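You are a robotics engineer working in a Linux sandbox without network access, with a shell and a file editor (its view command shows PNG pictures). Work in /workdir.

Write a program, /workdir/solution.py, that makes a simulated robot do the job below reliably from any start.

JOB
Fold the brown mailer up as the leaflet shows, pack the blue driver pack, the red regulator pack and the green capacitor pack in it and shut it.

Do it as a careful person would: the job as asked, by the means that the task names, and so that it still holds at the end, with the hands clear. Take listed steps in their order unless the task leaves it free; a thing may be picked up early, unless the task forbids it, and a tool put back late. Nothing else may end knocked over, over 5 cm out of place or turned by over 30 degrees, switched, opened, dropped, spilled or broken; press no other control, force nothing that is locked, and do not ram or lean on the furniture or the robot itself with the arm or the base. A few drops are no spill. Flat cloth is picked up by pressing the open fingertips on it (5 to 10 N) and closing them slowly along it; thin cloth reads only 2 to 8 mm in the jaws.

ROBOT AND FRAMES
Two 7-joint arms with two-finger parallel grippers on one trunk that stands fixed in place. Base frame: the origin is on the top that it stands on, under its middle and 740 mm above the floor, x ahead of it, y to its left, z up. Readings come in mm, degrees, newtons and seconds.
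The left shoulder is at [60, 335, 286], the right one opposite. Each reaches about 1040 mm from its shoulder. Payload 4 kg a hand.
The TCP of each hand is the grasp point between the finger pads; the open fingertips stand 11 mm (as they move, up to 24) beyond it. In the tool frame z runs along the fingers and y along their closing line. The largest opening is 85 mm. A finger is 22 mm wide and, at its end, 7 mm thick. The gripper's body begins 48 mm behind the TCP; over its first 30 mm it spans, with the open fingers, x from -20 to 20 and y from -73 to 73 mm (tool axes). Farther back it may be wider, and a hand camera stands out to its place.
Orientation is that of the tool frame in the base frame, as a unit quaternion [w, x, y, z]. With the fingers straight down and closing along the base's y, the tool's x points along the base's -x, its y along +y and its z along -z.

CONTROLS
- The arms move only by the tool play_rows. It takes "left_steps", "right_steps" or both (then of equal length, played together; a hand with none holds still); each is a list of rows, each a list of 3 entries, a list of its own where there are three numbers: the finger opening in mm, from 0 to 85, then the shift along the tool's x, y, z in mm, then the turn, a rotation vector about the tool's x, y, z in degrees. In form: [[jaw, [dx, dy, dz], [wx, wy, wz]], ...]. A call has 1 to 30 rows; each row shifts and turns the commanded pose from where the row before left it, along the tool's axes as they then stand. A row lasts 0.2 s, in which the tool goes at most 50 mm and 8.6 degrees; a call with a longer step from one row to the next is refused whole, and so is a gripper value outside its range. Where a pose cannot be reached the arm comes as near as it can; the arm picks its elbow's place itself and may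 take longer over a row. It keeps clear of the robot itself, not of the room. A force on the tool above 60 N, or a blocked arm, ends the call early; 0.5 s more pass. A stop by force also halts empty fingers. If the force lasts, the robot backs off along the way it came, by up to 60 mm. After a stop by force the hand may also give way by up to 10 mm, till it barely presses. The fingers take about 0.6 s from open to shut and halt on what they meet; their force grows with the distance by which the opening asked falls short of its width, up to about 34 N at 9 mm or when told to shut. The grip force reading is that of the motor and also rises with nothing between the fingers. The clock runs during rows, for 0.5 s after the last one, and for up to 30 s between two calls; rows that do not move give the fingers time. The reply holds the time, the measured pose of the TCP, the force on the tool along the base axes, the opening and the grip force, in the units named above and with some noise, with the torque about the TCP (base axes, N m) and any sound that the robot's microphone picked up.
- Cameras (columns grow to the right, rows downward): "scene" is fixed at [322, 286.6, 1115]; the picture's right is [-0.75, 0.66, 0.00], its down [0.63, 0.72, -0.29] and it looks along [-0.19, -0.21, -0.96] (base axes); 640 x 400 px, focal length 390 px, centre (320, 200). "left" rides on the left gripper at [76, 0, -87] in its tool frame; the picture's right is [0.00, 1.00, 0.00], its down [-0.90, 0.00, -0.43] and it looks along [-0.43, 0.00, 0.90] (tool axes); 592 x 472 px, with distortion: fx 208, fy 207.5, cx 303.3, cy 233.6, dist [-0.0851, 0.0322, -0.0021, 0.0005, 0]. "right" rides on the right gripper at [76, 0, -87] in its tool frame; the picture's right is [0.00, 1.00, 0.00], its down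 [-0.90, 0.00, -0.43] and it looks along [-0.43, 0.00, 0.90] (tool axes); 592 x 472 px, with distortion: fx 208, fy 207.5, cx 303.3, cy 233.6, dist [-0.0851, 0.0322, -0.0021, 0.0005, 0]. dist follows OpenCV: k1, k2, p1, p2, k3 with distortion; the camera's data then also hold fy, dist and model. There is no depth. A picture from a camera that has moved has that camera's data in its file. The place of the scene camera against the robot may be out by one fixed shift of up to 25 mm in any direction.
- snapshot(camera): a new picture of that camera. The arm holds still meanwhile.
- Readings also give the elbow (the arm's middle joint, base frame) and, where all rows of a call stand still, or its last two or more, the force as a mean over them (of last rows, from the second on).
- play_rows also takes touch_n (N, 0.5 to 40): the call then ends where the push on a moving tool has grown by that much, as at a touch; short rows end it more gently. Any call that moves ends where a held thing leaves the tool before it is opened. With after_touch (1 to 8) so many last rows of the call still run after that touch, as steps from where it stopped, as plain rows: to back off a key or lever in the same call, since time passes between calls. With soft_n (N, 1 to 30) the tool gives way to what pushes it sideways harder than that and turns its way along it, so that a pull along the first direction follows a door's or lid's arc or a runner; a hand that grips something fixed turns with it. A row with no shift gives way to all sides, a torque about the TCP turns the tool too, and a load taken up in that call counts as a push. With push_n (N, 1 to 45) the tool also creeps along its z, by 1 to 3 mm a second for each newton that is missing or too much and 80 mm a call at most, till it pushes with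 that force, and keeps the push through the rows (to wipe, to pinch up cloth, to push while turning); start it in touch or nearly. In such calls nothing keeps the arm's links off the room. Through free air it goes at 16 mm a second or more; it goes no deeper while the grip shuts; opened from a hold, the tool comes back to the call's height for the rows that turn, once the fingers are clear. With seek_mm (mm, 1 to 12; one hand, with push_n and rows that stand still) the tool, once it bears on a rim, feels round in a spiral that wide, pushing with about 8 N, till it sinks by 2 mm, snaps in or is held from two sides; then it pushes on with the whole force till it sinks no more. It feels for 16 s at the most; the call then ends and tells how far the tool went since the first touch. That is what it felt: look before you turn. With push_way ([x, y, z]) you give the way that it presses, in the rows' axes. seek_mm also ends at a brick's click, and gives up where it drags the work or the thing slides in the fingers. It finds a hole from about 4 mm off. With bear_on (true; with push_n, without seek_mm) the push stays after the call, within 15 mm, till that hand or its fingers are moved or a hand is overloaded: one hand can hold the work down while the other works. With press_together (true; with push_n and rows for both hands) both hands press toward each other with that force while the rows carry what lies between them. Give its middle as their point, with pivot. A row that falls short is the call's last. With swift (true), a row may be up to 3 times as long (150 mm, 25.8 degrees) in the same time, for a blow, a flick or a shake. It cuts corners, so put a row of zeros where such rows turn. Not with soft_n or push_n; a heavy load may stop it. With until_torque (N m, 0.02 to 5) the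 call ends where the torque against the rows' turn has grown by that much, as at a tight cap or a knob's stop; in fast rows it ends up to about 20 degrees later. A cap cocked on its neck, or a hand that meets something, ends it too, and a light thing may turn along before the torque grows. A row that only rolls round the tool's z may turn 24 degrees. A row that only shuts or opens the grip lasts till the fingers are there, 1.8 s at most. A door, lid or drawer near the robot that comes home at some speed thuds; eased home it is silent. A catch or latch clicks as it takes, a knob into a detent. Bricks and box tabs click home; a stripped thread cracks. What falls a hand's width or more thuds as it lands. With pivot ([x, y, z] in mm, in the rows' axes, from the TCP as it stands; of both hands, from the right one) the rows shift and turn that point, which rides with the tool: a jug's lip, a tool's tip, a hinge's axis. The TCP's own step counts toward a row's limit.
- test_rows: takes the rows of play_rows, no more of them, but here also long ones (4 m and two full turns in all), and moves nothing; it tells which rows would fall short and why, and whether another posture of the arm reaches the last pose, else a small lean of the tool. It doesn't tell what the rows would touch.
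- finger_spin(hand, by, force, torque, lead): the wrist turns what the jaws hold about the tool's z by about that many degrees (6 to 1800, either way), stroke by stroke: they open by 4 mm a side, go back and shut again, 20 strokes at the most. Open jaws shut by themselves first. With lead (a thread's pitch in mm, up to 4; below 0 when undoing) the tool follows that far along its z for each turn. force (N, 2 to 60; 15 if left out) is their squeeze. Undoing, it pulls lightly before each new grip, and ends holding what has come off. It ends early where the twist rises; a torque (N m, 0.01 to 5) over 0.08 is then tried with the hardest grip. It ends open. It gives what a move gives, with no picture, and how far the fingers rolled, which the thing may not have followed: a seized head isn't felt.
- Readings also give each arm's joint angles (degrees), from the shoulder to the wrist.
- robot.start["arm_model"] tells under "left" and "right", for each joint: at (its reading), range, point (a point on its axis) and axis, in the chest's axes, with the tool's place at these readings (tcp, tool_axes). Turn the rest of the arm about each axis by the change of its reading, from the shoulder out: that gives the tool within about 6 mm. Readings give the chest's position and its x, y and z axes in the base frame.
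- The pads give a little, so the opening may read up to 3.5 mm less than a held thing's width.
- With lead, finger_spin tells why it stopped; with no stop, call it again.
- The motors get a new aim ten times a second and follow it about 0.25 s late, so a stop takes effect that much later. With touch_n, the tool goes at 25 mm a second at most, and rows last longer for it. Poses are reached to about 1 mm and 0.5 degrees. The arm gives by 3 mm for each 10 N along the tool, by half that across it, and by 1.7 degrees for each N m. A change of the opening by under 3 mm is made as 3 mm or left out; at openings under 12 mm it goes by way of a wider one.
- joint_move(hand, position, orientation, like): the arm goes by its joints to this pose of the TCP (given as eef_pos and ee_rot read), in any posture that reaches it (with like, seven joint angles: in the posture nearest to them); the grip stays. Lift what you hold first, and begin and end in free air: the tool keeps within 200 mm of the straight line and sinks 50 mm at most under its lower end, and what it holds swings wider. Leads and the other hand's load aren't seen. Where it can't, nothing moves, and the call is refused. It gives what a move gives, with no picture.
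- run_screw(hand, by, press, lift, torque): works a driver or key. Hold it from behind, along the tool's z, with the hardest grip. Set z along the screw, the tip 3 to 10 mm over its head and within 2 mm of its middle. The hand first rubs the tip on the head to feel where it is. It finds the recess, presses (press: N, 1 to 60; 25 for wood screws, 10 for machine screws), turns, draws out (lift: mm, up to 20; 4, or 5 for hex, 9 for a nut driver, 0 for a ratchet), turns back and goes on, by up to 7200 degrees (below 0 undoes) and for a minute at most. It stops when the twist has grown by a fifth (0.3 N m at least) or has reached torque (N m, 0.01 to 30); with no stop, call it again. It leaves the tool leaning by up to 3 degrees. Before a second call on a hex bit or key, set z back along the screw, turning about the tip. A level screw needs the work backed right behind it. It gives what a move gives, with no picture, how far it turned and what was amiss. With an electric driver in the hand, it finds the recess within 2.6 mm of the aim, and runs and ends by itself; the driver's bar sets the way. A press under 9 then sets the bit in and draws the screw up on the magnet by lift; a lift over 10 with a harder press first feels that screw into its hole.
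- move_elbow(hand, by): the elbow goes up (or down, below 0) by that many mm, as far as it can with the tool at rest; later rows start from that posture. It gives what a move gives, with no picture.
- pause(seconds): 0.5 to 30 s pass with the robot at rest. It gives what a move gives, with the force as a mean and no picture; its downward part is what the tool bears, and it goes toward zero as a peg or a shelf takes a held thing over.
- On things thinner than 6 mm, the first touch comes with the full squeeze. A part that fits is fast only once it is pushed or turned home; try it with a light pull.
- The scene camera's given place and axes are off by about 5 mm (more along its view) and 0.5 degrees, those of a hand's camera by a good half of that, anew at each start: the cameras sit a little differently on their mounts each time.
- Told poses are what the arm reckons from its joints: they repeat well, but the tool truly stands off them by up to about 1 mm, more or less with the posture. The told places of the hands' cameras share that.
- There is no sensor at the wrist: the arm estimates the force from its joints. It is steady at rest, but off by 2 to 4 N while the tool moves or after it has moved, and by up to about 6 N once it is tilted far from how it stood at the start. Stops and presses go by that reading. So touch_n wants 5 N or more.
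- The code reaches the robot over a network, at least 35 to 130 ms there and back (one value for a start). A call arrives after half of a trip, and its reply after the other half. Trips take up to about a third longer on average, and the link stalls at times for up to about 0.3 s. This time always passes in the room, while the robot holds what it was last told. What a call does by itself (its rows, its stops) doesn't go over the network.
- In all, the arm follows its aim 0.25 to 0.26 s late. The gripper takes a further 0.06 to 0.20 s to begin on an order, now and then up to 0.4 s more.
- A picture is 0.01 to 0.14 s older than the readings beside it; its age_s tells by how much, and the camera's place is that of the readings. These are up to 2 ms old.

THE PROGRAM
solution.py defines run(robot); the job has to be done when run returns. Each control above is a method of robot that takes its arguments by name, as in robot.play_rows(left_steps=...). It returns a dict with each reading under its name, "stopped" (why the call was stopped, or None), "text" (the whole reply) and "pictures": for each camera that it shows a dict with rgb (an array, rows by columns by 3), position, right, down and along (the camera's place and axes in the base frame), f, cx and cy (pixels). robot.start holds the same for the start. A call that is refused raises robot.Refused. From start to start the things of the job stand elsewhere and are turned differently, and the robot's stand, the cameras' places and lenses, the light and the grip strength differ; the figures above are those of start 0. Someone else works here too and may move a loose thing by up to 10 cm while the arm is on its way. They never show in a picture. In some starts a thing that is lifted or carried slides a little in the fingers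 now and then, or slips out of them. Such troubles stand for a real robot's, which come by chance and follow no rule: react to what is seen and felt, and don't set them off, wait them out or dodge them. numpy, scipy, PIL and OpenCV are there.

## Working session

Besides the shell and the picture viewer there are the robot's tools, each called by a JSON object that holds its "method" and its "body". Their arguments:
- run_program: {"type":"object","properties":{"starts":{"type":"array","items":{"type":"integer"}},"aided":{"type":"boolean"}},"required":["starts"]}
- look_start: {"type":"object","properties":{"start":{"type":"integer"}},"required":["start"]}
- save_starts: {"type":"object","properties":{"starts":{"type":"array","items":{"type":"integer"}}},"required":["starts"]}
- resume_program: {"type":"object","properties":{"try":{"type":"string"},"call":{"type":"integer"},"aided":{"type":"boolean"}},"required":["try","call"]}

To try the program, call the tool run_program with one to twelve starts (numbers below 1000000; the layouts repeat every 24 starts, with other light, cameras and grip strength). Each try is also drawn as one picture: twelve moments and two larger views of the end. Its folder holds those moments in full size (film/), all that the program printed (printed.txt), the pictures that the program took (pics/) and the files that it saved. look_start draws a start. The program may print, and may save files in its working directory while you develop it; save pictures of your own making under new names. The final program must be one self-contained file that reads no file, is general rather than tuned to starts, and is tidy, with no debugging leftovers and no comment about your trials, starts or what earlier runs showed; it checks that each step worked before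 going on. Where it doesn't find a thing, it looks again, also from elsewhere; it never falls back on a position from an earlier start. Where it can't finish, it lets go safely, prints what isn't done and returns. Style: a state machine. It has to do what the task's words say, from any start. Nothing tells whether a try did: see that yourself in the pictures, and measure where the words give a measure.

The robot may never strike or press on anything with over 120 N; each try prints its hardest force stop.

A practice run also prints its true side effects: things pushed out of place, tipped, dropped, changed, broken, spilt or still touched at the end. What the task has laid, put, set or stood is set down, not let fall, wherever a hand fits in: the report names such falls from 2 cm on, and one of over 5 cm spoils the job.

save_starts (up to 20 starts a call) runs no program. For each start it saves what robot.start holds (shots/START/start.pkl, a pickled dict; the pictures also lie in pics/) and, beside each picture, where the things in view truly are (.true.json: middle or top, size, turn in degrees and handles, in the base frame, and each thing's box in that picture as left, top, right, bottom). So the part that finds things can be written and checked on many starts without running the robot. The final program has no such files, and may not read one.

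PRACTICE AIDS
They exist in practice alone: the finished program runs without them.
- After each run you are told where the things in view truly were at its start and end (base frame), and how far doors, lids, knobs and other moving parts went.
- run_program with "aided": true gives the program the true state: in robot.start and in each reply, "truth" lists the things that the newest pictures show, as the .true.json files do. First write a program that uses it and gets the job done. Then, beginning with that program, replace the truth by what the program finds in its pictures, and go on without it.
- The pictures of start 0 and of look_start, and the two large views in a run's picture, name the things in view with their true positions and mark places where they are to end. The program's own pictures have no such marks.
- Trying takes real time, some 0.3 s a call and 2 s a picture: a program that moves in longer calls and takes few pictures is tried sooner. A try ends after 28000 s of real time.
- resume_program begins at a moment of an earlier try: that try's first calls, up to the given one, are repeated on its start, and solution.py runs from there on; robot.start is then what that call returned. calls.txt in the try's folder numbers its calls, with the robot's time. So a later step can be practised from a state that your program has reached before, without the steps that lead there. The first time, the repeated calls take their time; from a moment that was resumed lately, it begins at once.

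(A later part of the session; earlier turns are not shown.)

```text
truly, at the start (base frame, mm): brown mailer middle [180.0, 61.0, 2.0], turned 97.0 degrees; blue driver pack middle [188.0, -295.0, 11.0], turned -60.0 degrees; brown mailer inside top [176.0, 60.0, 3.0], turned 97.0 degrees; red regulator pack middle [260.0, 390.0, 11.0], turned -81.0 degrees; green capacitor pack middle [70.0, -165.0, 11.0], turned 145.0 degrees; brown mailer left front ear middle [286.0, -48.0, 2.0], turned to -0.0 degrees (shut 90.0, open 0.0); brown mailer right front ear middle [255.0, 193.0, 2.0], turned to -0.0 degrees (shut 90.0, open 0.0); brown mailer left inner wall middle [206.0, -143.0, 2.0], turned to 0.0 degrees (shut 90.0, open 0.0); brown mailer left wall top middle [201.0, -107.0, 2.0], turned to 0.0 degrees (shut 90.0, open 0.0); brown mailer front wall middle [271.0, 73.0, 2.0], turned to 0.0 degrees (shut 90.0, open 0.0); brown mailer left outer wall middle [197.0, -70.0, 2.0], turned to -0.0 degrees (shut 90.0, open 0.0); brown mailer right wall top middle [158.0, 228.0, 2.0], turned to 0.0 degrees (shut 90.0, open 0.0); brown mailer right inner wall middle [154.0, 264.0, 2.0], turned to 0.0 degrees (shut 90.0, open 0.0); brown mailer right outer wall middle [163.0, 192.0, 2.0], turned to -0.0 degrees (shut 90.0, open 0.0); brown mailer left back ear middle [105.0, -71.0, 2.0], turned to 0.0 degrees (shut 90.0, open 0.0)
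truly, at the end (base frame, mm): brown mailer middle [317.0, -112.0, 2.0], turned 86.0 degrees; blue driver pack middle [182.0, -420.0, 11.0], turned -31.0 degrees; brown mailer inside top [313.0, -111.0, 3.0], turned 86.0 degrees; red regulator pack middle [305.0, -142.0, 14.0], turned 176.0 degrees; green capacitor pack middle [70.0, -165.0, 11.0], turned 145.0 degrees; brown mailer tuck flap middle [206.0, -104.0, 204.0], turned to 1.0 degrees (shut 90.0, open 0.0); brown mailer left lid wing middle [229.0, -218.0, 123.0], turned to 1.0 degrees (shut 90.0, open 0.0); brown mailer lid middle [237.0, -106.0, 122.0], turned to -20.3 degrees (shut 90.0, open 0.0); brown mailer back wall middle [258.0, -107.0, 35.0], turned to 89.3 degrees (shut 90.0, open 0.0); brown mailer right lid wing middle [245.0, 6.0, 122.0], turned to 0.1 degrees (shut 90.0, open 0.0); leaflet middle [-196.0, -160.0, 133.0], turned 97.0 degrees; brown mailer left wall top middle [310.0, -207.0, 69.0], turned to 89.1 degrees (shut 90.0, open 0.0); brown mailer left inner wall middle [311.0, -203.0, 36.0], turned to 90.3 degrees (shut 90.0, open 0.0); brown mailer left outer wall middle [310.0, -210.0, 35.0], turned to 89.6 degrees (shut 90.0, open 0.0); brown mailer right wall top middle [324.0, -17.0, 68.0], turned to 92.5 degrees (shut 90.0, open 0.0); brown mailer left front ear middle [343.0, -209.0, 34.0], turned to 89.5 degrees (shut 90.0, open 0.0)
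truly, parts that move: brown mailer left front ear turns from 90 (shut) to 0 (open) degrees: -0 at the start, -52.2 to 155 on the way, 89.5 at the end; brown mailer right front ear turns from 90 (shut) to 0 (open) degrees: -0 at the start, -52.2 to 156.8 on the way, 89.5 at the end; brown mailer left inner wall turns from 90 (shut) to 0 (open) degrees: 0 at the start, 0 to 99.1 on the way, 90.3 at the end; brown mailer left wall top turns from 90 (shut) to 0 (open) degrees: 0 at the start, 0 to 99.6 on the way, 89.1 at the end; brown mailer front wall turns from 90 (shut) to 0 (open) degrees: 0 at the start, 0 to 153.2 on the way, 89.4 at the end; brown mailer left outer wall turns from 90 (shut) to 0 (open) degrees: -0 at the start, -0 to 90.3 on the way, 89.6 at the end; brown mailer right wall top turns from 90 (shut) to 0 (open) degrees: 0 at the start, -0.1 to 99.7 on the way, 92.5 at the end; brown mailer right inner wall turns from 90 (shut) to 0 (open) degrees: 0 at the start, -0.1 to 99.5 on the way, 86.9 at the end
Trouble with packing: the green pack is not where it was
Trouble with packing: the right arm fell short
Trouble with packing: the right arm fell short
Trouble with packing: the right arm fell short
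Trouble with packing: the right arm fell short
Trouble with packing: the right arm fell short
Trouble with packing: the right arm fell short

start 136: the program ran to its end; ended at 1235 s after 489 calls; force stops 1, the hardest at 73 N; side effects: none; picture: runs/050_start136/film.png
truly, at the start (base frame, mm): brown mailer middle [265.0, 9.0, 2.0], turned 84.0 degrees; blue driver pack middle [219.0, -319.0, 11.0], turned 160.0 degrees; brown mailer inside top [261.0, 9.0, 3.0], turned 84.0 degrees; red regulator pack middle [67.0, 221.0, 11.0], turned 170.0 degrees; green capacitor pack middle [7.0, -230.0, 11.0], turned 42.0 degrees; brown mailer left front ear middle [342.0, -122.0, 2.0], turned to -0.0 degrees (shut 90.0, open 0.0); brown mailer left inner wall middle [242.0, -195.0, 2.0], turned to 0.0 degrees (shut 90.0, open 0.0); brown mailer left wall top middle [246.0, -159.0, 2.0], turned to 0.0 degrees (shut 90.0, open 0.0); brown mailer right front ear middle [369.0, 119.0, 2.0], turned to -0.0 degrees (shut 90.0, open 0.0); brown mailer left outer wall middle [250.0, -122.0, 2.0], turned to -0.0 degrees (shut 90.0, open 0.0); brown mailer front wall middle [356.0, -1.0, 2.0], turned to -0.0 degrees (shut 90.0, open 0.0); brown mailer right outer wall middle [279.0, 140.0, 2.0], turned to -0.0 degrees (shut 90.0, open 0.0); brown mailer right wall top middle [284.0, 177.0, 2.0], turned to 0.0 degrees (shut 90.0, open 0.0); brown mailer right inner wall middle [288.0, 213.0, 2.0], turned to 0.0 degrees (shut 90.0, open 0.0); brown mailer left back ear middle [161.0, -101.0, 2.0], turned to 0.0 degrees (shut 90.0, open 0.0)
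truly, at the end (base frame, mm): brown mailer middle [330.0, -138.0, 2.0], turned 167.0 degrees; blue driver pack middle [356.0, -142.0, 30.0], turned -25.0 degrees; brown mailer inside top [329.0, -142.0, 3.0], turned 167.0 degrees; red regulator pack middle [310.0, -144.0, 14.0], turned -115.0 degrees; green capacitor pack middle [271.0, -129.0, 14.0], turned 65.0 degrees; brown mailer tuck flap middle [320.0, -179.0, 189.0], turned to 84.3 degrees (shut 90.0, open 0.0); brown mailer lid middle [315.0, -202.0, 126.0], turned to -5.3 degrees (shut 90.0, open 0.0); brown mailer left lid wing middle [406.0, -198.0, 129.0], turned to 88.3 degrees (shut 90.0, open 0.0); brown mailer right lid wing middle [235.0, -158.0, 129.0], turned to 88.9 degrees (shut 90.0, open 0.0); brown mailer front wall middle [344.0, -80.0, 35.0], turned to 89.7 degrees (shut 90.0, open 0.0); brown mailer back wall middle [316.0, -196.0, 35.0], turned to 89.2 degrees (shut 90.0, open 0.0); brown mailer left wall top middle [423.0, -159.0, 68.0], turned to 91.4 degrees (shut 90.0, open 0.0); brown mailer right wall top middle [237.0, -116.0, 69.0], turned to 85.8 degrees (shut 90.0, open 0.0); brown mailer left inner wall middle [419.0, -159.0, 35.0], turned to 88.0 degrees (shut 90.0, open 0.0); brown mailer left outer wall middle [426.0, -160.0, 35.0], turned to 89.6 degrees (shut 90.0, open 0.0); brown mailer right inner wall middle [241.0, -117.0, 36.0], turned to 93.6 degrees (shut 90.0, open 0.0)
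truly, parts that move: brown mailer left front ear turns from 90 (shut) to 0 (open) degrees: -0 at the start, -34.9 to 153.7 on the way, 89.5 at the end; brown mailer left inner wall turns from 90 (shut) to 0 (open) degrees: 0 at the start, 0 to 99 on the way, 88 at the end; brown mailer left wall top turns from 90 (shut) to 0 (open) degrees: 0 at the start, 0 to 99.6 on the way, 91.4 at the end; brown mailer right front ear turns from 90 (shut) to 0 (open) degrees: -0 at the start, -34.9 to 155.7 on the way, 89.5 at the end; brown mailer left outer wall turns from 90 (shut) to 0 (open) degrees: -0 at the start, -0 to 90.3 on the way, 89.6 at the end; brown mailer front wall turns from 90 (shut) to 0 (open) degrees: -0 at the start, -0 to 148.8 on the way, 89.7 at the end; brown mailer right outer wall turns from 90 (shut) to 0 (open) degrees: -0 at the start, -0 to 90.4 on the way, 89.6 at the end; brown mailer right wall top turns from 90 (shut) to 0 (open) degrees: 0 at the start, 0 to 99.5 on the way, 85.8 at the end
Trouble with packing: the fingers do not have the blue pack
Trouble with shutting the lid: stopped in row 20 (right hand): the force on the tool passed its limit at 73 N (the readings are from after the stop); the commanded pose is now the measured one
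Trouble with shutting the lid: no place was found where the arms can do this
Trouble with shutting the lid: no place was found where the arms can do this
Trouble with shutting the lid: no place was found where the arms can do this
Trouble with shutting the lid: no place was found where the arms can do this
Trouble with shutting the lid: no place was found where the arms can do this

start 142: the program ran to its end; ended at 1133 s after 438 calls; force stops 0; side effects: none; picture: runs/050_start142/film.png
truly, at the start (base frame, mm): brown mailer middle [196.0, -93.0, 2.0], turned 76.0 degrees; blue driver pack middle [212.0, -385.0, 11.0], turned -114.0 degrees; brown mailer inside top [192.0, -92.0, 3.0], turned 76.0 degrees; red regulator pack middle [70.0, 150.0, 11.0], turned -1.0 degrees; green capacitor pack middle [14.0, -456.0, 11.0], turned -120.0 degrees; brown mailer right front ear middle [315.0, 1.0, 2.0], turned to -0.0 degrees (shut 90.0, open 0.0); brown mailer front wall middle [285.0, -116.0, 2.0], turned to 0.0 degrees (shut 90.0, open 0.0); brown mailer right outer wall middle [229.0, 34.0, 2.0], turned to -0.0 degrees (shut 90.0, open 0.0); brown mailer right wall top middle [238.0, 70.0, 2.0], turned to 0.0 degrees (shut 90.0, open 0.0); brown mailer right inner wall middle [247.0, 105.0, 2.0], turned to 0.0 degrees (shut 90.0, open 0.0); brown mailer left front ear middle [254.0, -234.0, 2.0], turned to -0.0 degrees (shut 90.0, open 0.0); brown mailer right back ear middle [138.0, 47.0, 2.0], turned to 0.0 degrees (shut 90.0, open 0.0); brown mailer back wall middle [106.0, -70.0, 2.0], turned to -0.0 degrees (shut 90.0, open 0.0); brown mailer left outer wall middle [163.0, -221.0, 2.0], turned to -0.0 degrees (shut 90.0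, open 0.0); brown mailer left wall top middle [154.0, -257.0, 2.0], turned to 0.0 degrees (shut 90.0, open 0.0); brown mailer left back ear middle [78.0, -188.0, 2.0], turned to 0.0 degrees (shut 90.0, open 0.0)
truly, at the end (base frame, mm): brown mailer left wall top middle [269.0, -37.0, 69.0], turned to 84.2 degrees (shut 90.0, open 0.0); brown mailer front wall middle [221.0, 64.0, 35.0], turned to 89.3 degrees (shut 90.0, open 0.0); brown mailer lid middle [189.0, 14.0, 66.0], turned to 91.2 degrees (shut 90.0, open 0.0); brown mailer right wall top middle [109.0, 66.0, 69.0], turned to 90.6 degrees (shut 90.0, open 0.0); brown mailer back wall middle [158.0, -35.0, 35.0], turned to 91.0 degrees (shut 90.0, open 0.0); brown mailer left lid wing middle [262.0, -34.0, 41.0], turned to 89.1 degrees (shut 90.0, open 0.0); brown mailer left inner wall middle [266.0, -35.0, 36.0], turned to 95.2 degrees (shut 90.0, open 0.0); brown mailer left outer wall middle [272.0, -39.0, 35.0], turned to 89.6 degrees (shut 90.0, open 0.0); brown mailer right inner wall middle [112.0, 64.0, 35.0], turned to 88.8 degrees (shut 90.0, open 0.0); brown mailer right outer wall middle [106.0, 68.0, 35.0], turned to 89.6 degrees (shut 90.0, open 0.0)
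truly, parts that move: brown mailer right front ear turns from 90 (shut) to 0 (open) degrees: -0 at the start, -55.3 to 157.4 on the way, 89.5 at the end; brown mailer front wall turns from 90 (shut) to 0 (open) degrees: 0 at the start, 0 to 154.1 on the way, 89.3 at the end; brown mailer right outer wall turns from 90 (shut) to 0 (open) degrees: -0 at the start, -0 to 90.3 on the way, 89.6 at the end; brown mailer right wall top turns from 90 (shut) to 0 (open) degrees: 0 at the start, 0 to 99.6 on the way, 90.6 at the end; brown mailer right inner wall turns from 90 (shut) to 0 (open) degrees: 0 at the start, 0 to 98.9 on the way, 88.8 at the end; brown mailer left front ear turns from 90 (shut) to 0 (open) degrees: -0 at the start, -55.3 to 154.8 on the way, 89.5 at the end; brown mailer right back ear turns from 90 (shut) to 0 (open) degrees: 0 at the start, 0 to 149 on the way, 89.5 at the end; brown mailer back wall turns from 90 (shut) to 0 (open) degrees: -0 at the start, -0.1 to 133.6 on the way, 91 at the end
Trouble with finding the things: the blue pack is not to be seen
The mailer is folded, packed and shut.
```

```bash
cd /workdir; free -m; ls runs/050_start120; wc -l dev/*.py; for s in 120 121 124; do echo == $s; tail -n 12 runs/050_start$s/log.txt; tail -n 5 runs/050_start$s/printed.txt; tail -n 3 runs/050_start$s/calls.txt; done; cat tmp/mock.txt | tail -n 60
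```

```text
               total        used        free      shared  buff/cache   available
Mem:            3984         786        2549          13         875        3198
Swap:              0           0           0
calls.txt
film
film.png
log.txt
pic_0006.4_left.pkl
pic_0008.7_left.pkl
pic_0010.9_left.pkl
pic_0013.1_left.pkl
pic_0016.0_right.pkl
pic_0018.3_right.pkl
pic_0020.5_right.pkl
pic_0022.8_right.pkl
pic_0026.2_left.pkl
pic_0028.5_left.pkl
pic_0030.7_left.pkl
pic_0033.0_left.pkl
pic_0036.3_right.pkl
pic_0038.6_right.pkl
pic_0040.8_right.pkl
pic_0043.1_right.pkl
pics
printed.txt
room.pkl
solution.py
state_0000.0.pkl
state_0043.1.pkl
   153 dev/a_geom.py
   107 dev/b_kin.py
     5 dev/build.py
    90 dev/c_model.py
    50 dev/clear.py
   100 dev/d_bot.py
   308 dev/e_vision.py
     4 dev/ed.py
   339 dev/f_ops.py
   334 dev/g_plan.py
   427 dev/h_job.py
   200 dev/i_steps.py
    78 dev/lib0.py
    17 dev/maps.py
    29 dev/maps2.py
    86 dev/mock.py
    27 dev/offclear.py
    35 dev/offplan.py
    12 dev/post.py
    16 dev/rooms.py
   118 dev/run.py
     8 dev/sheet.py
    26 dev/tcol.py
    30 dev/tinspect.py
    26 dev/toutline.py
    14 dev/troom.py
    27 dev/tsingle.py
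    20 dev/tsurvey.py
    15 dev/vis0.py
    36 dev/vlib.py
   117 dev/x.py
  2854 total
== 120
  0.0 == survey  |181,98,2 y71 t0| 
   survey (-0.3 +1.1 -0.4) red(+0.1 +1.3 -0.6) green(-1.5 +0.7 -0.3) blue(-1.3 +1.3 +1.0) far 645.0
 43.1 == make_room  |181,98,2 y71 t0| 
33 43.1 s play_rows
34 43.1 s snapshot
35 77.9 s joint_move
== 121
  0.0 == survey  |133,-49,2 y-87 t0| 
   survey (+0.6 +0.0 -0.2) red(+0.3 -0.3 +0.5) green(-0.2 -0.3 +0.4) blue(+0.1 +0.4 +1.2) far 640.0
 45.7 == make_room  |133,-49,2 y-87 t0| 
   pick 79 blue left tilt 10 skew 0 (+0.1 -0.6 +1.2) > (+0.8 -0.2 +0.4) w39.3
   stopped 91: stopped in row 21 (left hand): the force on the tool changed by as much as was asked; the commanded pose now lies on the row's line, as far along as t
 95.3 == make_room  |133,-49,2 y-87 t0| 
   plan 2s: ('way 6 by right', [(['left', 'right'], '(313.6, -149.0, 362.8 deg)')], ['red', 'green', 'red'])
   pick 114 red right tilt 10 skew 0 (-0.7 +2.7 +0.5) > (-1.6 +0.5 -0.5) w46.0
   stopped 130: stopped in row 21 (right hand): the force on the tool changed by as much as was asked; the commanded pose now lies on the row's line, as far along as 
   plan 3s: ('way 6 by right', [(['left', 'right'], '(313.6, -149.0, 362.8 deg)')], [])
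71 164.2 s snapshot
72 166.1 s play_rows
73 169.7 s play_rows
== 124
  0.0 == survey  |197,367,2 y-100 t0| 
   survey (-0.1 +0.6 -0.0) red(+1.1 +0.4 +0.8) green(+1.3 +1.2 +1.3) blue(+1.1 +0.1 +0.4) far 640.0
 42.0 == make_room  |197,367,2 y-100 t0| 
   plan 3s: ('way 3 by left', [(['left', 'right'], '(356.9, 267.6, 200.0 deg)')], [])
33 42.0 s play_rows
34 42.1 s snapshot
35 69.5 s joint_move
24 t=385 calls=105 cpu=5 [g>210,-360] fr:l11 ba:l1*1(203,96,-34) ea:l0*1(200,97,31) ea:r0*1(203,-64,157) TROUBLE(sides) no place was found where the arms can do this
25 t=957 calls=276 cpu=34 [b>180,480]J[r>0,-570] fr:r6*1(313,-149,3) ba:l1*1(356,-307,10) ea:l0*1(356,-306,84) ea:r0*1(376,-150,98) si:r0*1(334,-87,113) si:l0*1(295,-307,91) pa:r3J pa:r3 pa:l0*1(295,-226,93) fl:r15*1(318,-107,108) wi:r9*1(322,-84,116) wi:r4*1(224,-145,162) li:r0*1(343,-142,170)
26 t=881 calls=267 cpu=32 J[b>30,480][g>210,480] fr:r9*1(309,-89,-141) ba:r6*1(289,-50,-158) ea:r1*1(267,-129,134) ea:l0*1(368,-291,95) si:r0*1(312,-92,116) si:l0*1(292,-314,93) pa:r1*1(295,-193,96)J pa:l0J pa:l3J fl:r15*1(313,-92,109) wi:r9*1(309,-92,125) wi:r4*1(229,-134,165) li:r0*1(329,-134,172)
27 t=719 calls=214 cpu=19  fr:l3 ba:r5*1(298,-90,-176) ea:r1*1(298,-109,153) ea:l0*1(359,-112,78) si:l1 si:r0*1(358,-112,85) pa:r0 pa:r2 pa:r0 fl:r15*1(364,-116,101) wi:r3 wi:l9*1(347,-137,64) li:r0*1(368,-98,87)
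28 t=885 calls=248 cpu=26  fr:l3*1(356,267,-160)J[r>0,-600] ba:r5*1(334,306,178) ea:r0*1(315,301,96) ea:r1*1(398,258,-137) si:l0*1(359,256,-85) si:l0*1(357,57,96) pa:r0J pa:l1 pa:l0 fl:l3*1(357,15,73) wi:l3 wi:r9*1(375,189,111) li:l3
29 t=710 calls=217 cpu=20  fr:r0 ba:r6*1(338,-169,177) ea:r0*1(339,-168,142) ea:l0*1(335,-171,77) si:l1 si:r0*1(334,-171,92) pa:r0 pa:r0 pa:r0 fl:l6 wi:r3 wi:l9*1(351,-170,63) li:r0*1(393,-149,79)
30 t=750 calls=230 cpu=18 J[r>330,420] fr:r3 ba:l1*1(316,-41,-6) ea:r1*1(297,-44,-43) ea:r0*1(334,-5,107) si:r0 si:l0*1(332,-7,83) pa:l1 pa:r0 pa:r0 fl:r15*1(313,-6,115) wi:r3 wi:l3*1(315,75,55) li:l3*1(336,53,84)
31 t=753 calls=226 cpu=16  fr:r11 ba:l1*1(308,-9,-16) ea:r1*1(287,-8,-39) ea:r0*1(325,-31,111) si:r0 si:l1*1(324,-30,80) pa:r0J pa:r1 pa:r4 fl:l3*1(320,-37,66) wi:l3*1(321,-259,66) wi:r3*1(321,-221,89) li:r0*1(341,-62,95)
32 t=836 calls=242 cpu=11 J[b>0,540] fr:r6 ba:l1*1(239,60,-32) ea:l0*1(261,80,20) ea:r0*1(301,141,104) si:r1*1(286,23,120) si:l0*1(305,22,83) pa:l1 pa:l0 pa:l4J fl:l3*1(283,107,67) wi:l3 wi:l4*1(219,130,17) li:r1*1(197,-10,33)
33 t=770 calls=221 cpu=15  fr:r0 ba:l1*1(324,-58,-5) ea:r1*1(303,-57,-43) ea:r1*1(323,0,114) si:r0 si:l0*1(346,1,85) pa:l1 pa:r1 pa:r0 fl:l4*1(328,-0,64) wi:l9 wi:r3*1(328,0,117) li:r0*1(351,1,103)
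34 t=791 calls=235 cpu=13 [b>210,-390][g>120,540] fr:l5 ba:l1*1(258,20,-15) ea:l0*1(259,80,22) ea:r0*1(281,-57,113) si:r0 si:l1*1(303,-60,83) pa:l1 pa:l0 pa:r4 fl:r15*1(297,-138,105) wi:r3 wi:l4*1(279,62,67) li:l3*1(303,39,82)
35 t=751 calls=221 cpu=20  fr:r0 ba:l1*1(377,-233,0) ea:r0*1(355,-234,-53) ea:l1*1(392,-230,-85) si:r0 si:l1*1(375,68,-113) pa:r1 pa:r0 pa:r2 fl:r3*1(395,75,-88) wi:r0 wi:l6 li:l0*1(348,77,-174)
36 t=717 calls=219 cpu=17  fr:r6 ba:l1*1(297,20,-11) ea:r1*1(296,-20,-41) ea:r0*1(335,40,108) si:r0 si:l0*1(340,41,86) pa:l2 pa:r0J pa:l0 fl:l3*1(333,45,70) wi:l9 wi:r3*1(334,48,114) li:l3*1(331,52,84)
37 t=723 calls=218 cpu=16  fr:l11 ba:l1*1(309,42,-8) ea:l0*1(308,82,29) ea:r0*1(328,119,105) si:r1 si:l0*1(326,118,75) pa:l0J pa:l1 pa:l0 fl:l3*1(333,61,70) wi:l9 wi:r3*1(335,39,113) li:l3*1(334,36,82)
38 t=747 calls=227 cpu=19 J[g>90,-480] fr:r6 ba:l1*1(324,-48,-5) ea:r1*1(324,-48,-44) ea:r0*1(327,-47,107) si:r0 si:l0*1(327,-48,83) pa:l0J pa:r1 pa:r2 fl:l3*1(326,-47,65) wi:l3 wi:r3*1(324,-46,111) li:r0
40 t=756 calls=226 cpu=18 [g>210,-480] fr:l0 ba:l1*1(265,7,-22) ea:l0*1(264,88,23) ea:r0*1(285,-72,112) si:r0 si:l1*1(308,-51,81) pa:l0 pa:r2 pa:r5 fl:r15*1(287,-50,117) wi:r3 wi:l4*1(291,29,64) li:l3*1(312,31,80)
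39 t=747 calls=221 cpu=24  fr:r0 ba:l1*1(345,-151,-1) ea:r0*1(322,-152,-39) ea:l0*1(300,28,-136) si:l0 si:l0*1(341,-90,83) pa:r1 pa:r2 pa:r0 fl:l3*1(362,-87,74) wi:l9*1(363,-86,65) wi:r3*1(366,-85,104) li:r0
42 t=734 calls=225 cpu=23  fr:l8 ba:l1*1(269,30,-10) ea:l0*1(268,68,21) ea:r0*1(368,169,96) si:r1*1(372,169,103) si:l0*1(370,170,75) pa:l1J pa:l0 pa:l0 fl:r18*1(370,172,97) wi:r3*1(370,172,113) wi:l9*1(370,111,75) li:l3*1(393,90,83)
41 t=769 calls=222 cpu=26  fr:r6 ba:r5*1(311,1,-179) ea:l1*1(311,3,-149) ea:r0*1(412,42,-82) si:r0*1(393,-158,-67) si:l1*1(392,86,-111) pa:l0 pa:r0 pa:r7 fl:l16*1(387,29,-112) wi:l6*1(388,28,-106) wi:r3 li:r2*1(369,27,-168)
44 t=802 calls=234 cpu=13 J[g>60,-480] fr:r5 ba:r5*1(253,-15,-164) ea:r0*1(254,-77,158) ea:l0*1(276,41,67) si:l0 si:r1*1(294,2,100) pa:l1 pa:r2J pa:r0 fl:r16*1(278,-73,114) wi:r3 wi:l4*1(276,44,63) li:l3*1(312,45,85)
43 t=714 calls=219 cpu=16  fr:l11 ba:l1*1(259,17,-12) ea:l0*1(262,76,17) ea:r0*1(323,98,107) si:r1 si:l0*1(328,96,82) pa:l0 pa:l0 pa:r4 fl:l3*1(330,94,73) wi:l9*1(328,93,66) wi:r3*1(329,33,117) li:r0*1(347,-7,102)
46 t=870 calls=257 cpu=11 [b>240,-570][g>90,-540] fr:r2 ba:r5*1(214,-114,-149) ea:r1*1(211,-114,144) ea:l0*1(211,107,55) si:l0 si:r0*1(250,313,93) pa:l0*1(250,-48,94)J pa:r2 pa:r0 fl:r15*1(213,-107,127) wi:r3 wi:l3*1(136,93,143) li:l5*1(195,12,149)
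47 t=779 calls=231 cpu=16  fr:l9[r>210,480] ba:l1*1(270,49,-13) ea:l0*1(253,71,18) ea:r0*1(314,189,99) si:r1*1(316,68,98) si:l0*1(314,66,82) pa:l1J pa:r2 pa:r0 fl:l4*1(271,69,63) wi:l9 wi:l4*1(192,68,1) li:l0*1(270,47,-6)
48 t=923 calls=262 cpu=11 [g>210,-360] fr:l11 ba:l1*1(203,100,-33) ea:l0*1(202,120,42) ea:r1*1(221,-59,162) si:l0*1(220,42,168)J[b>150,600] si:r1*1(220,-98,130) si:l1*1(241,84,71) pa:l0 pa:r1 pa:l0 fl:l3*1(231,105,59) wi:l3 wi:l4*1(208,104,8) li:r2*1(207,2,32)
51 t=724 calls=215 cpu=16  fr:l3 ba:r5*1(300,-87,-177) ea:r1*1(301,-106,152) ea:l0*1(358,-108,76) si:l1 si:r0*1(354,-108,86) pa:r0 pa:r2 pa:r0 fl:r15*1(351,-108,100) wi:r3 wi:l9*1(350,-112,65) li:r0*1(371,-90,87)
50 t=940 calls=284 cpu=30 J[b>270,-270][g>90,510]J[b>0,-510] fr:r9*1(311,-86,-141) ba:r4*1(228,-87,-148) ea:r1*1(227,-108,148) ea:l0*1(366,-287,95) si:r0*1(347,-87,111) si:l0*1(311,-307,95) pa:r1*1(311,-203,95)J pa:l2J pa:r0J fl:r15*1(326,-79,109) wi:r9*1(325,-79,117) wi:r4*1(205,-136,161) li:r0*1(366,-134,161)
52 t=876 calls=253 cpu=26  fr:l3*1(356,267,-160)J[r>0,-600] ba:r5*1(335,305,177) ea:r0*1(340,282,94) ea:l0*1(337,102,79) si:l0*1(360,62,95) si:r0*1(298,257,96) pa:r0J pa:l2 pa:l10 fl:l3 wi:r3*1(337,262,111) wi:r7*1(341,260,-114) li:l2*1(420,258,-151)
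53 t=715 calls=218 cpu=20  fr:r0 ba:r6*1(340,-168,177) ea:r0*1(343,-167,139) ea:l0*1(342,-167,79) si:l1 si:r0*1(334,-163,92) pa:r0 pa:r0 pa:r0 fl:r15*1(355,-161,97) wi:r3 wi:l3*1(369,-158,59) li:r0*1(410,-137,82)
54 t=744 calls=225 cpu=15 J[r>330,420] fr:r5 ba:l1*1(313,-27,-6) ea:r1*1(295,-30,-42) ea:r1*1(337,-6,109) si:r0 si:l0*1(335,-6,78) pa:l1 pa:r0 pa:r0 fl:l3*1(329,-5,70) wi:l3*1(326,-44,64) wi:r3*1(326,-45,108) li:r0
55 t=724 calls=220 cpu=16  fr:r11 ba:l1*1(310,-11,-16) ea:r1*1(291,-11,-39) ea:r0*1(329,-29,111) si:r0 si:l0*1(335,-28,84) pa:r0 pa:r1 pa:r0 fl:r15*1(338,-63,106) wi:r3 wi:l3*1(318,-26,61) li:r0*1(316,-44,97)
56 t=793 calls=239 cpu=15 J[b>180,570] fr:r6 ba:l1*1(259,56,-11) ea:l0*1(261,77,19) ea:r0*1(263,-62,162) si:l0*1(264,38,-138) si:l1*1(285,40,79) pa:l1 pa:l0 pa:l7 fl:l3*1(285,100,68) wi:l3 wi:l4*1(204,94,8) li:l0*1(262,34,-8)
57 t=769 calls=219 cpu=19  fr:r0 ba:l1*1(324,-72,-4) ea:r1*1(302,-73,-43) ea:r1*1(324,8,114) si:r0 si:l0*1(330,12,84) pa:l1 pa:r1 pa:r1 fl:l3*1(324,12,69) wi:l4*1(324,10,61) wi:r3*1(323,11,114) li:r0*1(324,-30,98)
58 t=816 calls=241 cpu=16 [b>210,-390]J[g>240,540] fr:l5 ba:r5*1(259,-21,-166) ea:r0*1(258,-61,165) ea:l1*1(282,58,66) si:l0 si:r0*1(305,57,95) pa:l1 pa:l4 pa:r5 fl:l4*1(278,63,63) wi:l3 wi:l4*1(219,144,19) li:r1*1(200,2,35)
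59 t=778 calls=222 cpu=22  fr:r0 ba:l1*1(361,-231,-1) ea:r0*1(358,-228,-53) ea:l2*1(396,-206,-83) si:r0 si:l1*1(376,73,-112) pa:r1 pa:r0 pa:r2 fl:r3*1(410,67,-88) wi:r0 wi:l6 li:l3*1(347,62,-5)
60 t=738 calls=221 cpu=21  fr:r6 ba:l1*1(300,21,-8) ea:r1*1(301,-19,-38) ea:r0*1(344,24,106) si:r0 si:l0*1(344,25,84) pa:l2 pa:r0J pa:l0 fl:l3*1(329,46,68) wi:l4*1(310,43,60) wi:r3*1(328,45,115) li:r0*1(327,-18,100)
61 t=735 calls=216 cpu=16  fr:l11 ba:l1*1(310,41,-7) ea:l1*1(311,79,31) ea:r0*1(350,99,103) si:r1 si:l0*1(351,97,81) pa:l0 pa:l1 pa:l0 fl:l3 wi:l9*1(346,120,75) wi:r3*1(327,42,113) li:l3*1(326,39,82)
62 t=754 calls=227 cpu=17 J[g>90,-480] fr:l3 ba:r5*1(324,34,-176) ea:l0*1(310,34,-138) ea:l1*1(311,33,65) si:l0 si:r0*1(310,33,96) pa:l0J pa:r1 pa:r2 fl:l3*1(332,18,67) wi:l9 wi:r3*1(351,17,110) li:r0
64 t=781 calls=228 cpu=13 [g>210,-480] fr:l0 ba:l1*1(282,-53,-0) ea:r1*1(264,-12,-45) ea:r0*1(285,-70,112) si:r0 si:l1*1(301,-50,83) pa:l0 pa:r2 pa:r5 fl:r16*1(268,-72,118) wi:r3 wi:l4*1(289,36,66) li:l3*1(310,35,81)
63 t=748 calls=220 cpu=20  fr:r0 ba:l1*1(347,-150,-3) ea:r0*1(350,-130,-41) ea:l0*1(292,-31,-152) si:l0 si:l0*1(333,-92,81) pa:r1 pa:r2 pa:r0 fl:l3*1(371,-95,76) wi:l3*1(370,-94,61) wi:r3*1(367,-94,99) li:r0
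65 t=761 calls=218 cpu=22  fr:r6 ba:l1*1(304,-20,-14) ea:r1*1(306,-22,-36) ea:l0*1(410,-62,-90) si:r0*1(367,-98,-58) si:r1*1(366,-76,85) pa:l0 pa:r0 pa:r6 fl:r15*1(394,-77,99) wi:r3 wi:l3*1(395,-78,70) li:l3
66 t=736 calls=226 cpu=24  fr:l8 ba:l1*1(270,29,-11) ea:l0*1(270,69,19) ea:r0*1(349,166,101) si:r1*1(372,165,108) si:l0*1(375,163,78) pa:l1J pa:l0 pa:l0 fl:r18*1(369,163,94) wi:r3*1(369,165,109) wi:l9*1(368,146,81) li:l3*1(370,86,89)
67 t=737 calls=223 cpu=15  fr:l11 ba:l1*1(256,22,-12) ea:l0*1(273,62,19) ea:r0*1(331,84,110) si:r1 si:l0*1(350,79,87) pa:l0 pa:l0 pa:r4 fl:l3*1(308,72,68) wi:l9 wi:r3*1(328,33,119) li:l3*1(329,36,82)
68 t=782 calls=231 cpu=14 J[g>60,-480] fr:r5 ba:r5*1(273,5,-170) ea:r0*1(253,-53,167) ea:l0*1(274,24,68) si:l0 si:r1*1(294,26,97) pa:l1 pa:r2J pa:r0 fl:l4*1(278,68,67) wi:l3*1(278,71,58) wi:l4*1(196,109,12) li:r1*1(200,8,35)
70 t=921 calls=262 cpu=12 [b>240,-570][g>90,-540] fr:r2 ba:r5*1(214,-115,-148) ea:r1*1(213,-116,146) ea:l0*1(214,83,27) si:l1*1(215,100,49) si:r2*1(257,317,100) pa:l0*1(237,319,64) pa:r2*1(238,219,64) pa:r0 fl:l3*1(238,119,64) wi:l3 wi:l4*1(198,119,14) li:r1*1(198,1,35)
69 t=760 calls=220 cpu=21  fr:r2 ba:l1*1(349,-116,4) ea:r0*1(349,-117,-41) ea:l1*1(411,-116,-85) si:r0*1(391,-176,-70) si:l0*1(352,164,-114) pa:r1 pa:r2 pa:r5 fl:l15*1(346,47,-112) wi:l6 wi:r6*1(340,43,-106) li:l0
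71 t=730 calls=226 cpu=17  fr:l9[r>300,480] ba:l1*1(270,48,-11) ea:l0*1(268,70,18) ea:r0*1(307,92,107) si:r1 si:l0*1(329,92,85) pa:l0 pa:r2 pa:r0 fl:l3*1(290,93,68) wi:l3*1(292,92,61) wi:l4*1(213,130,16) li:r2*1(212,-27,30)
```

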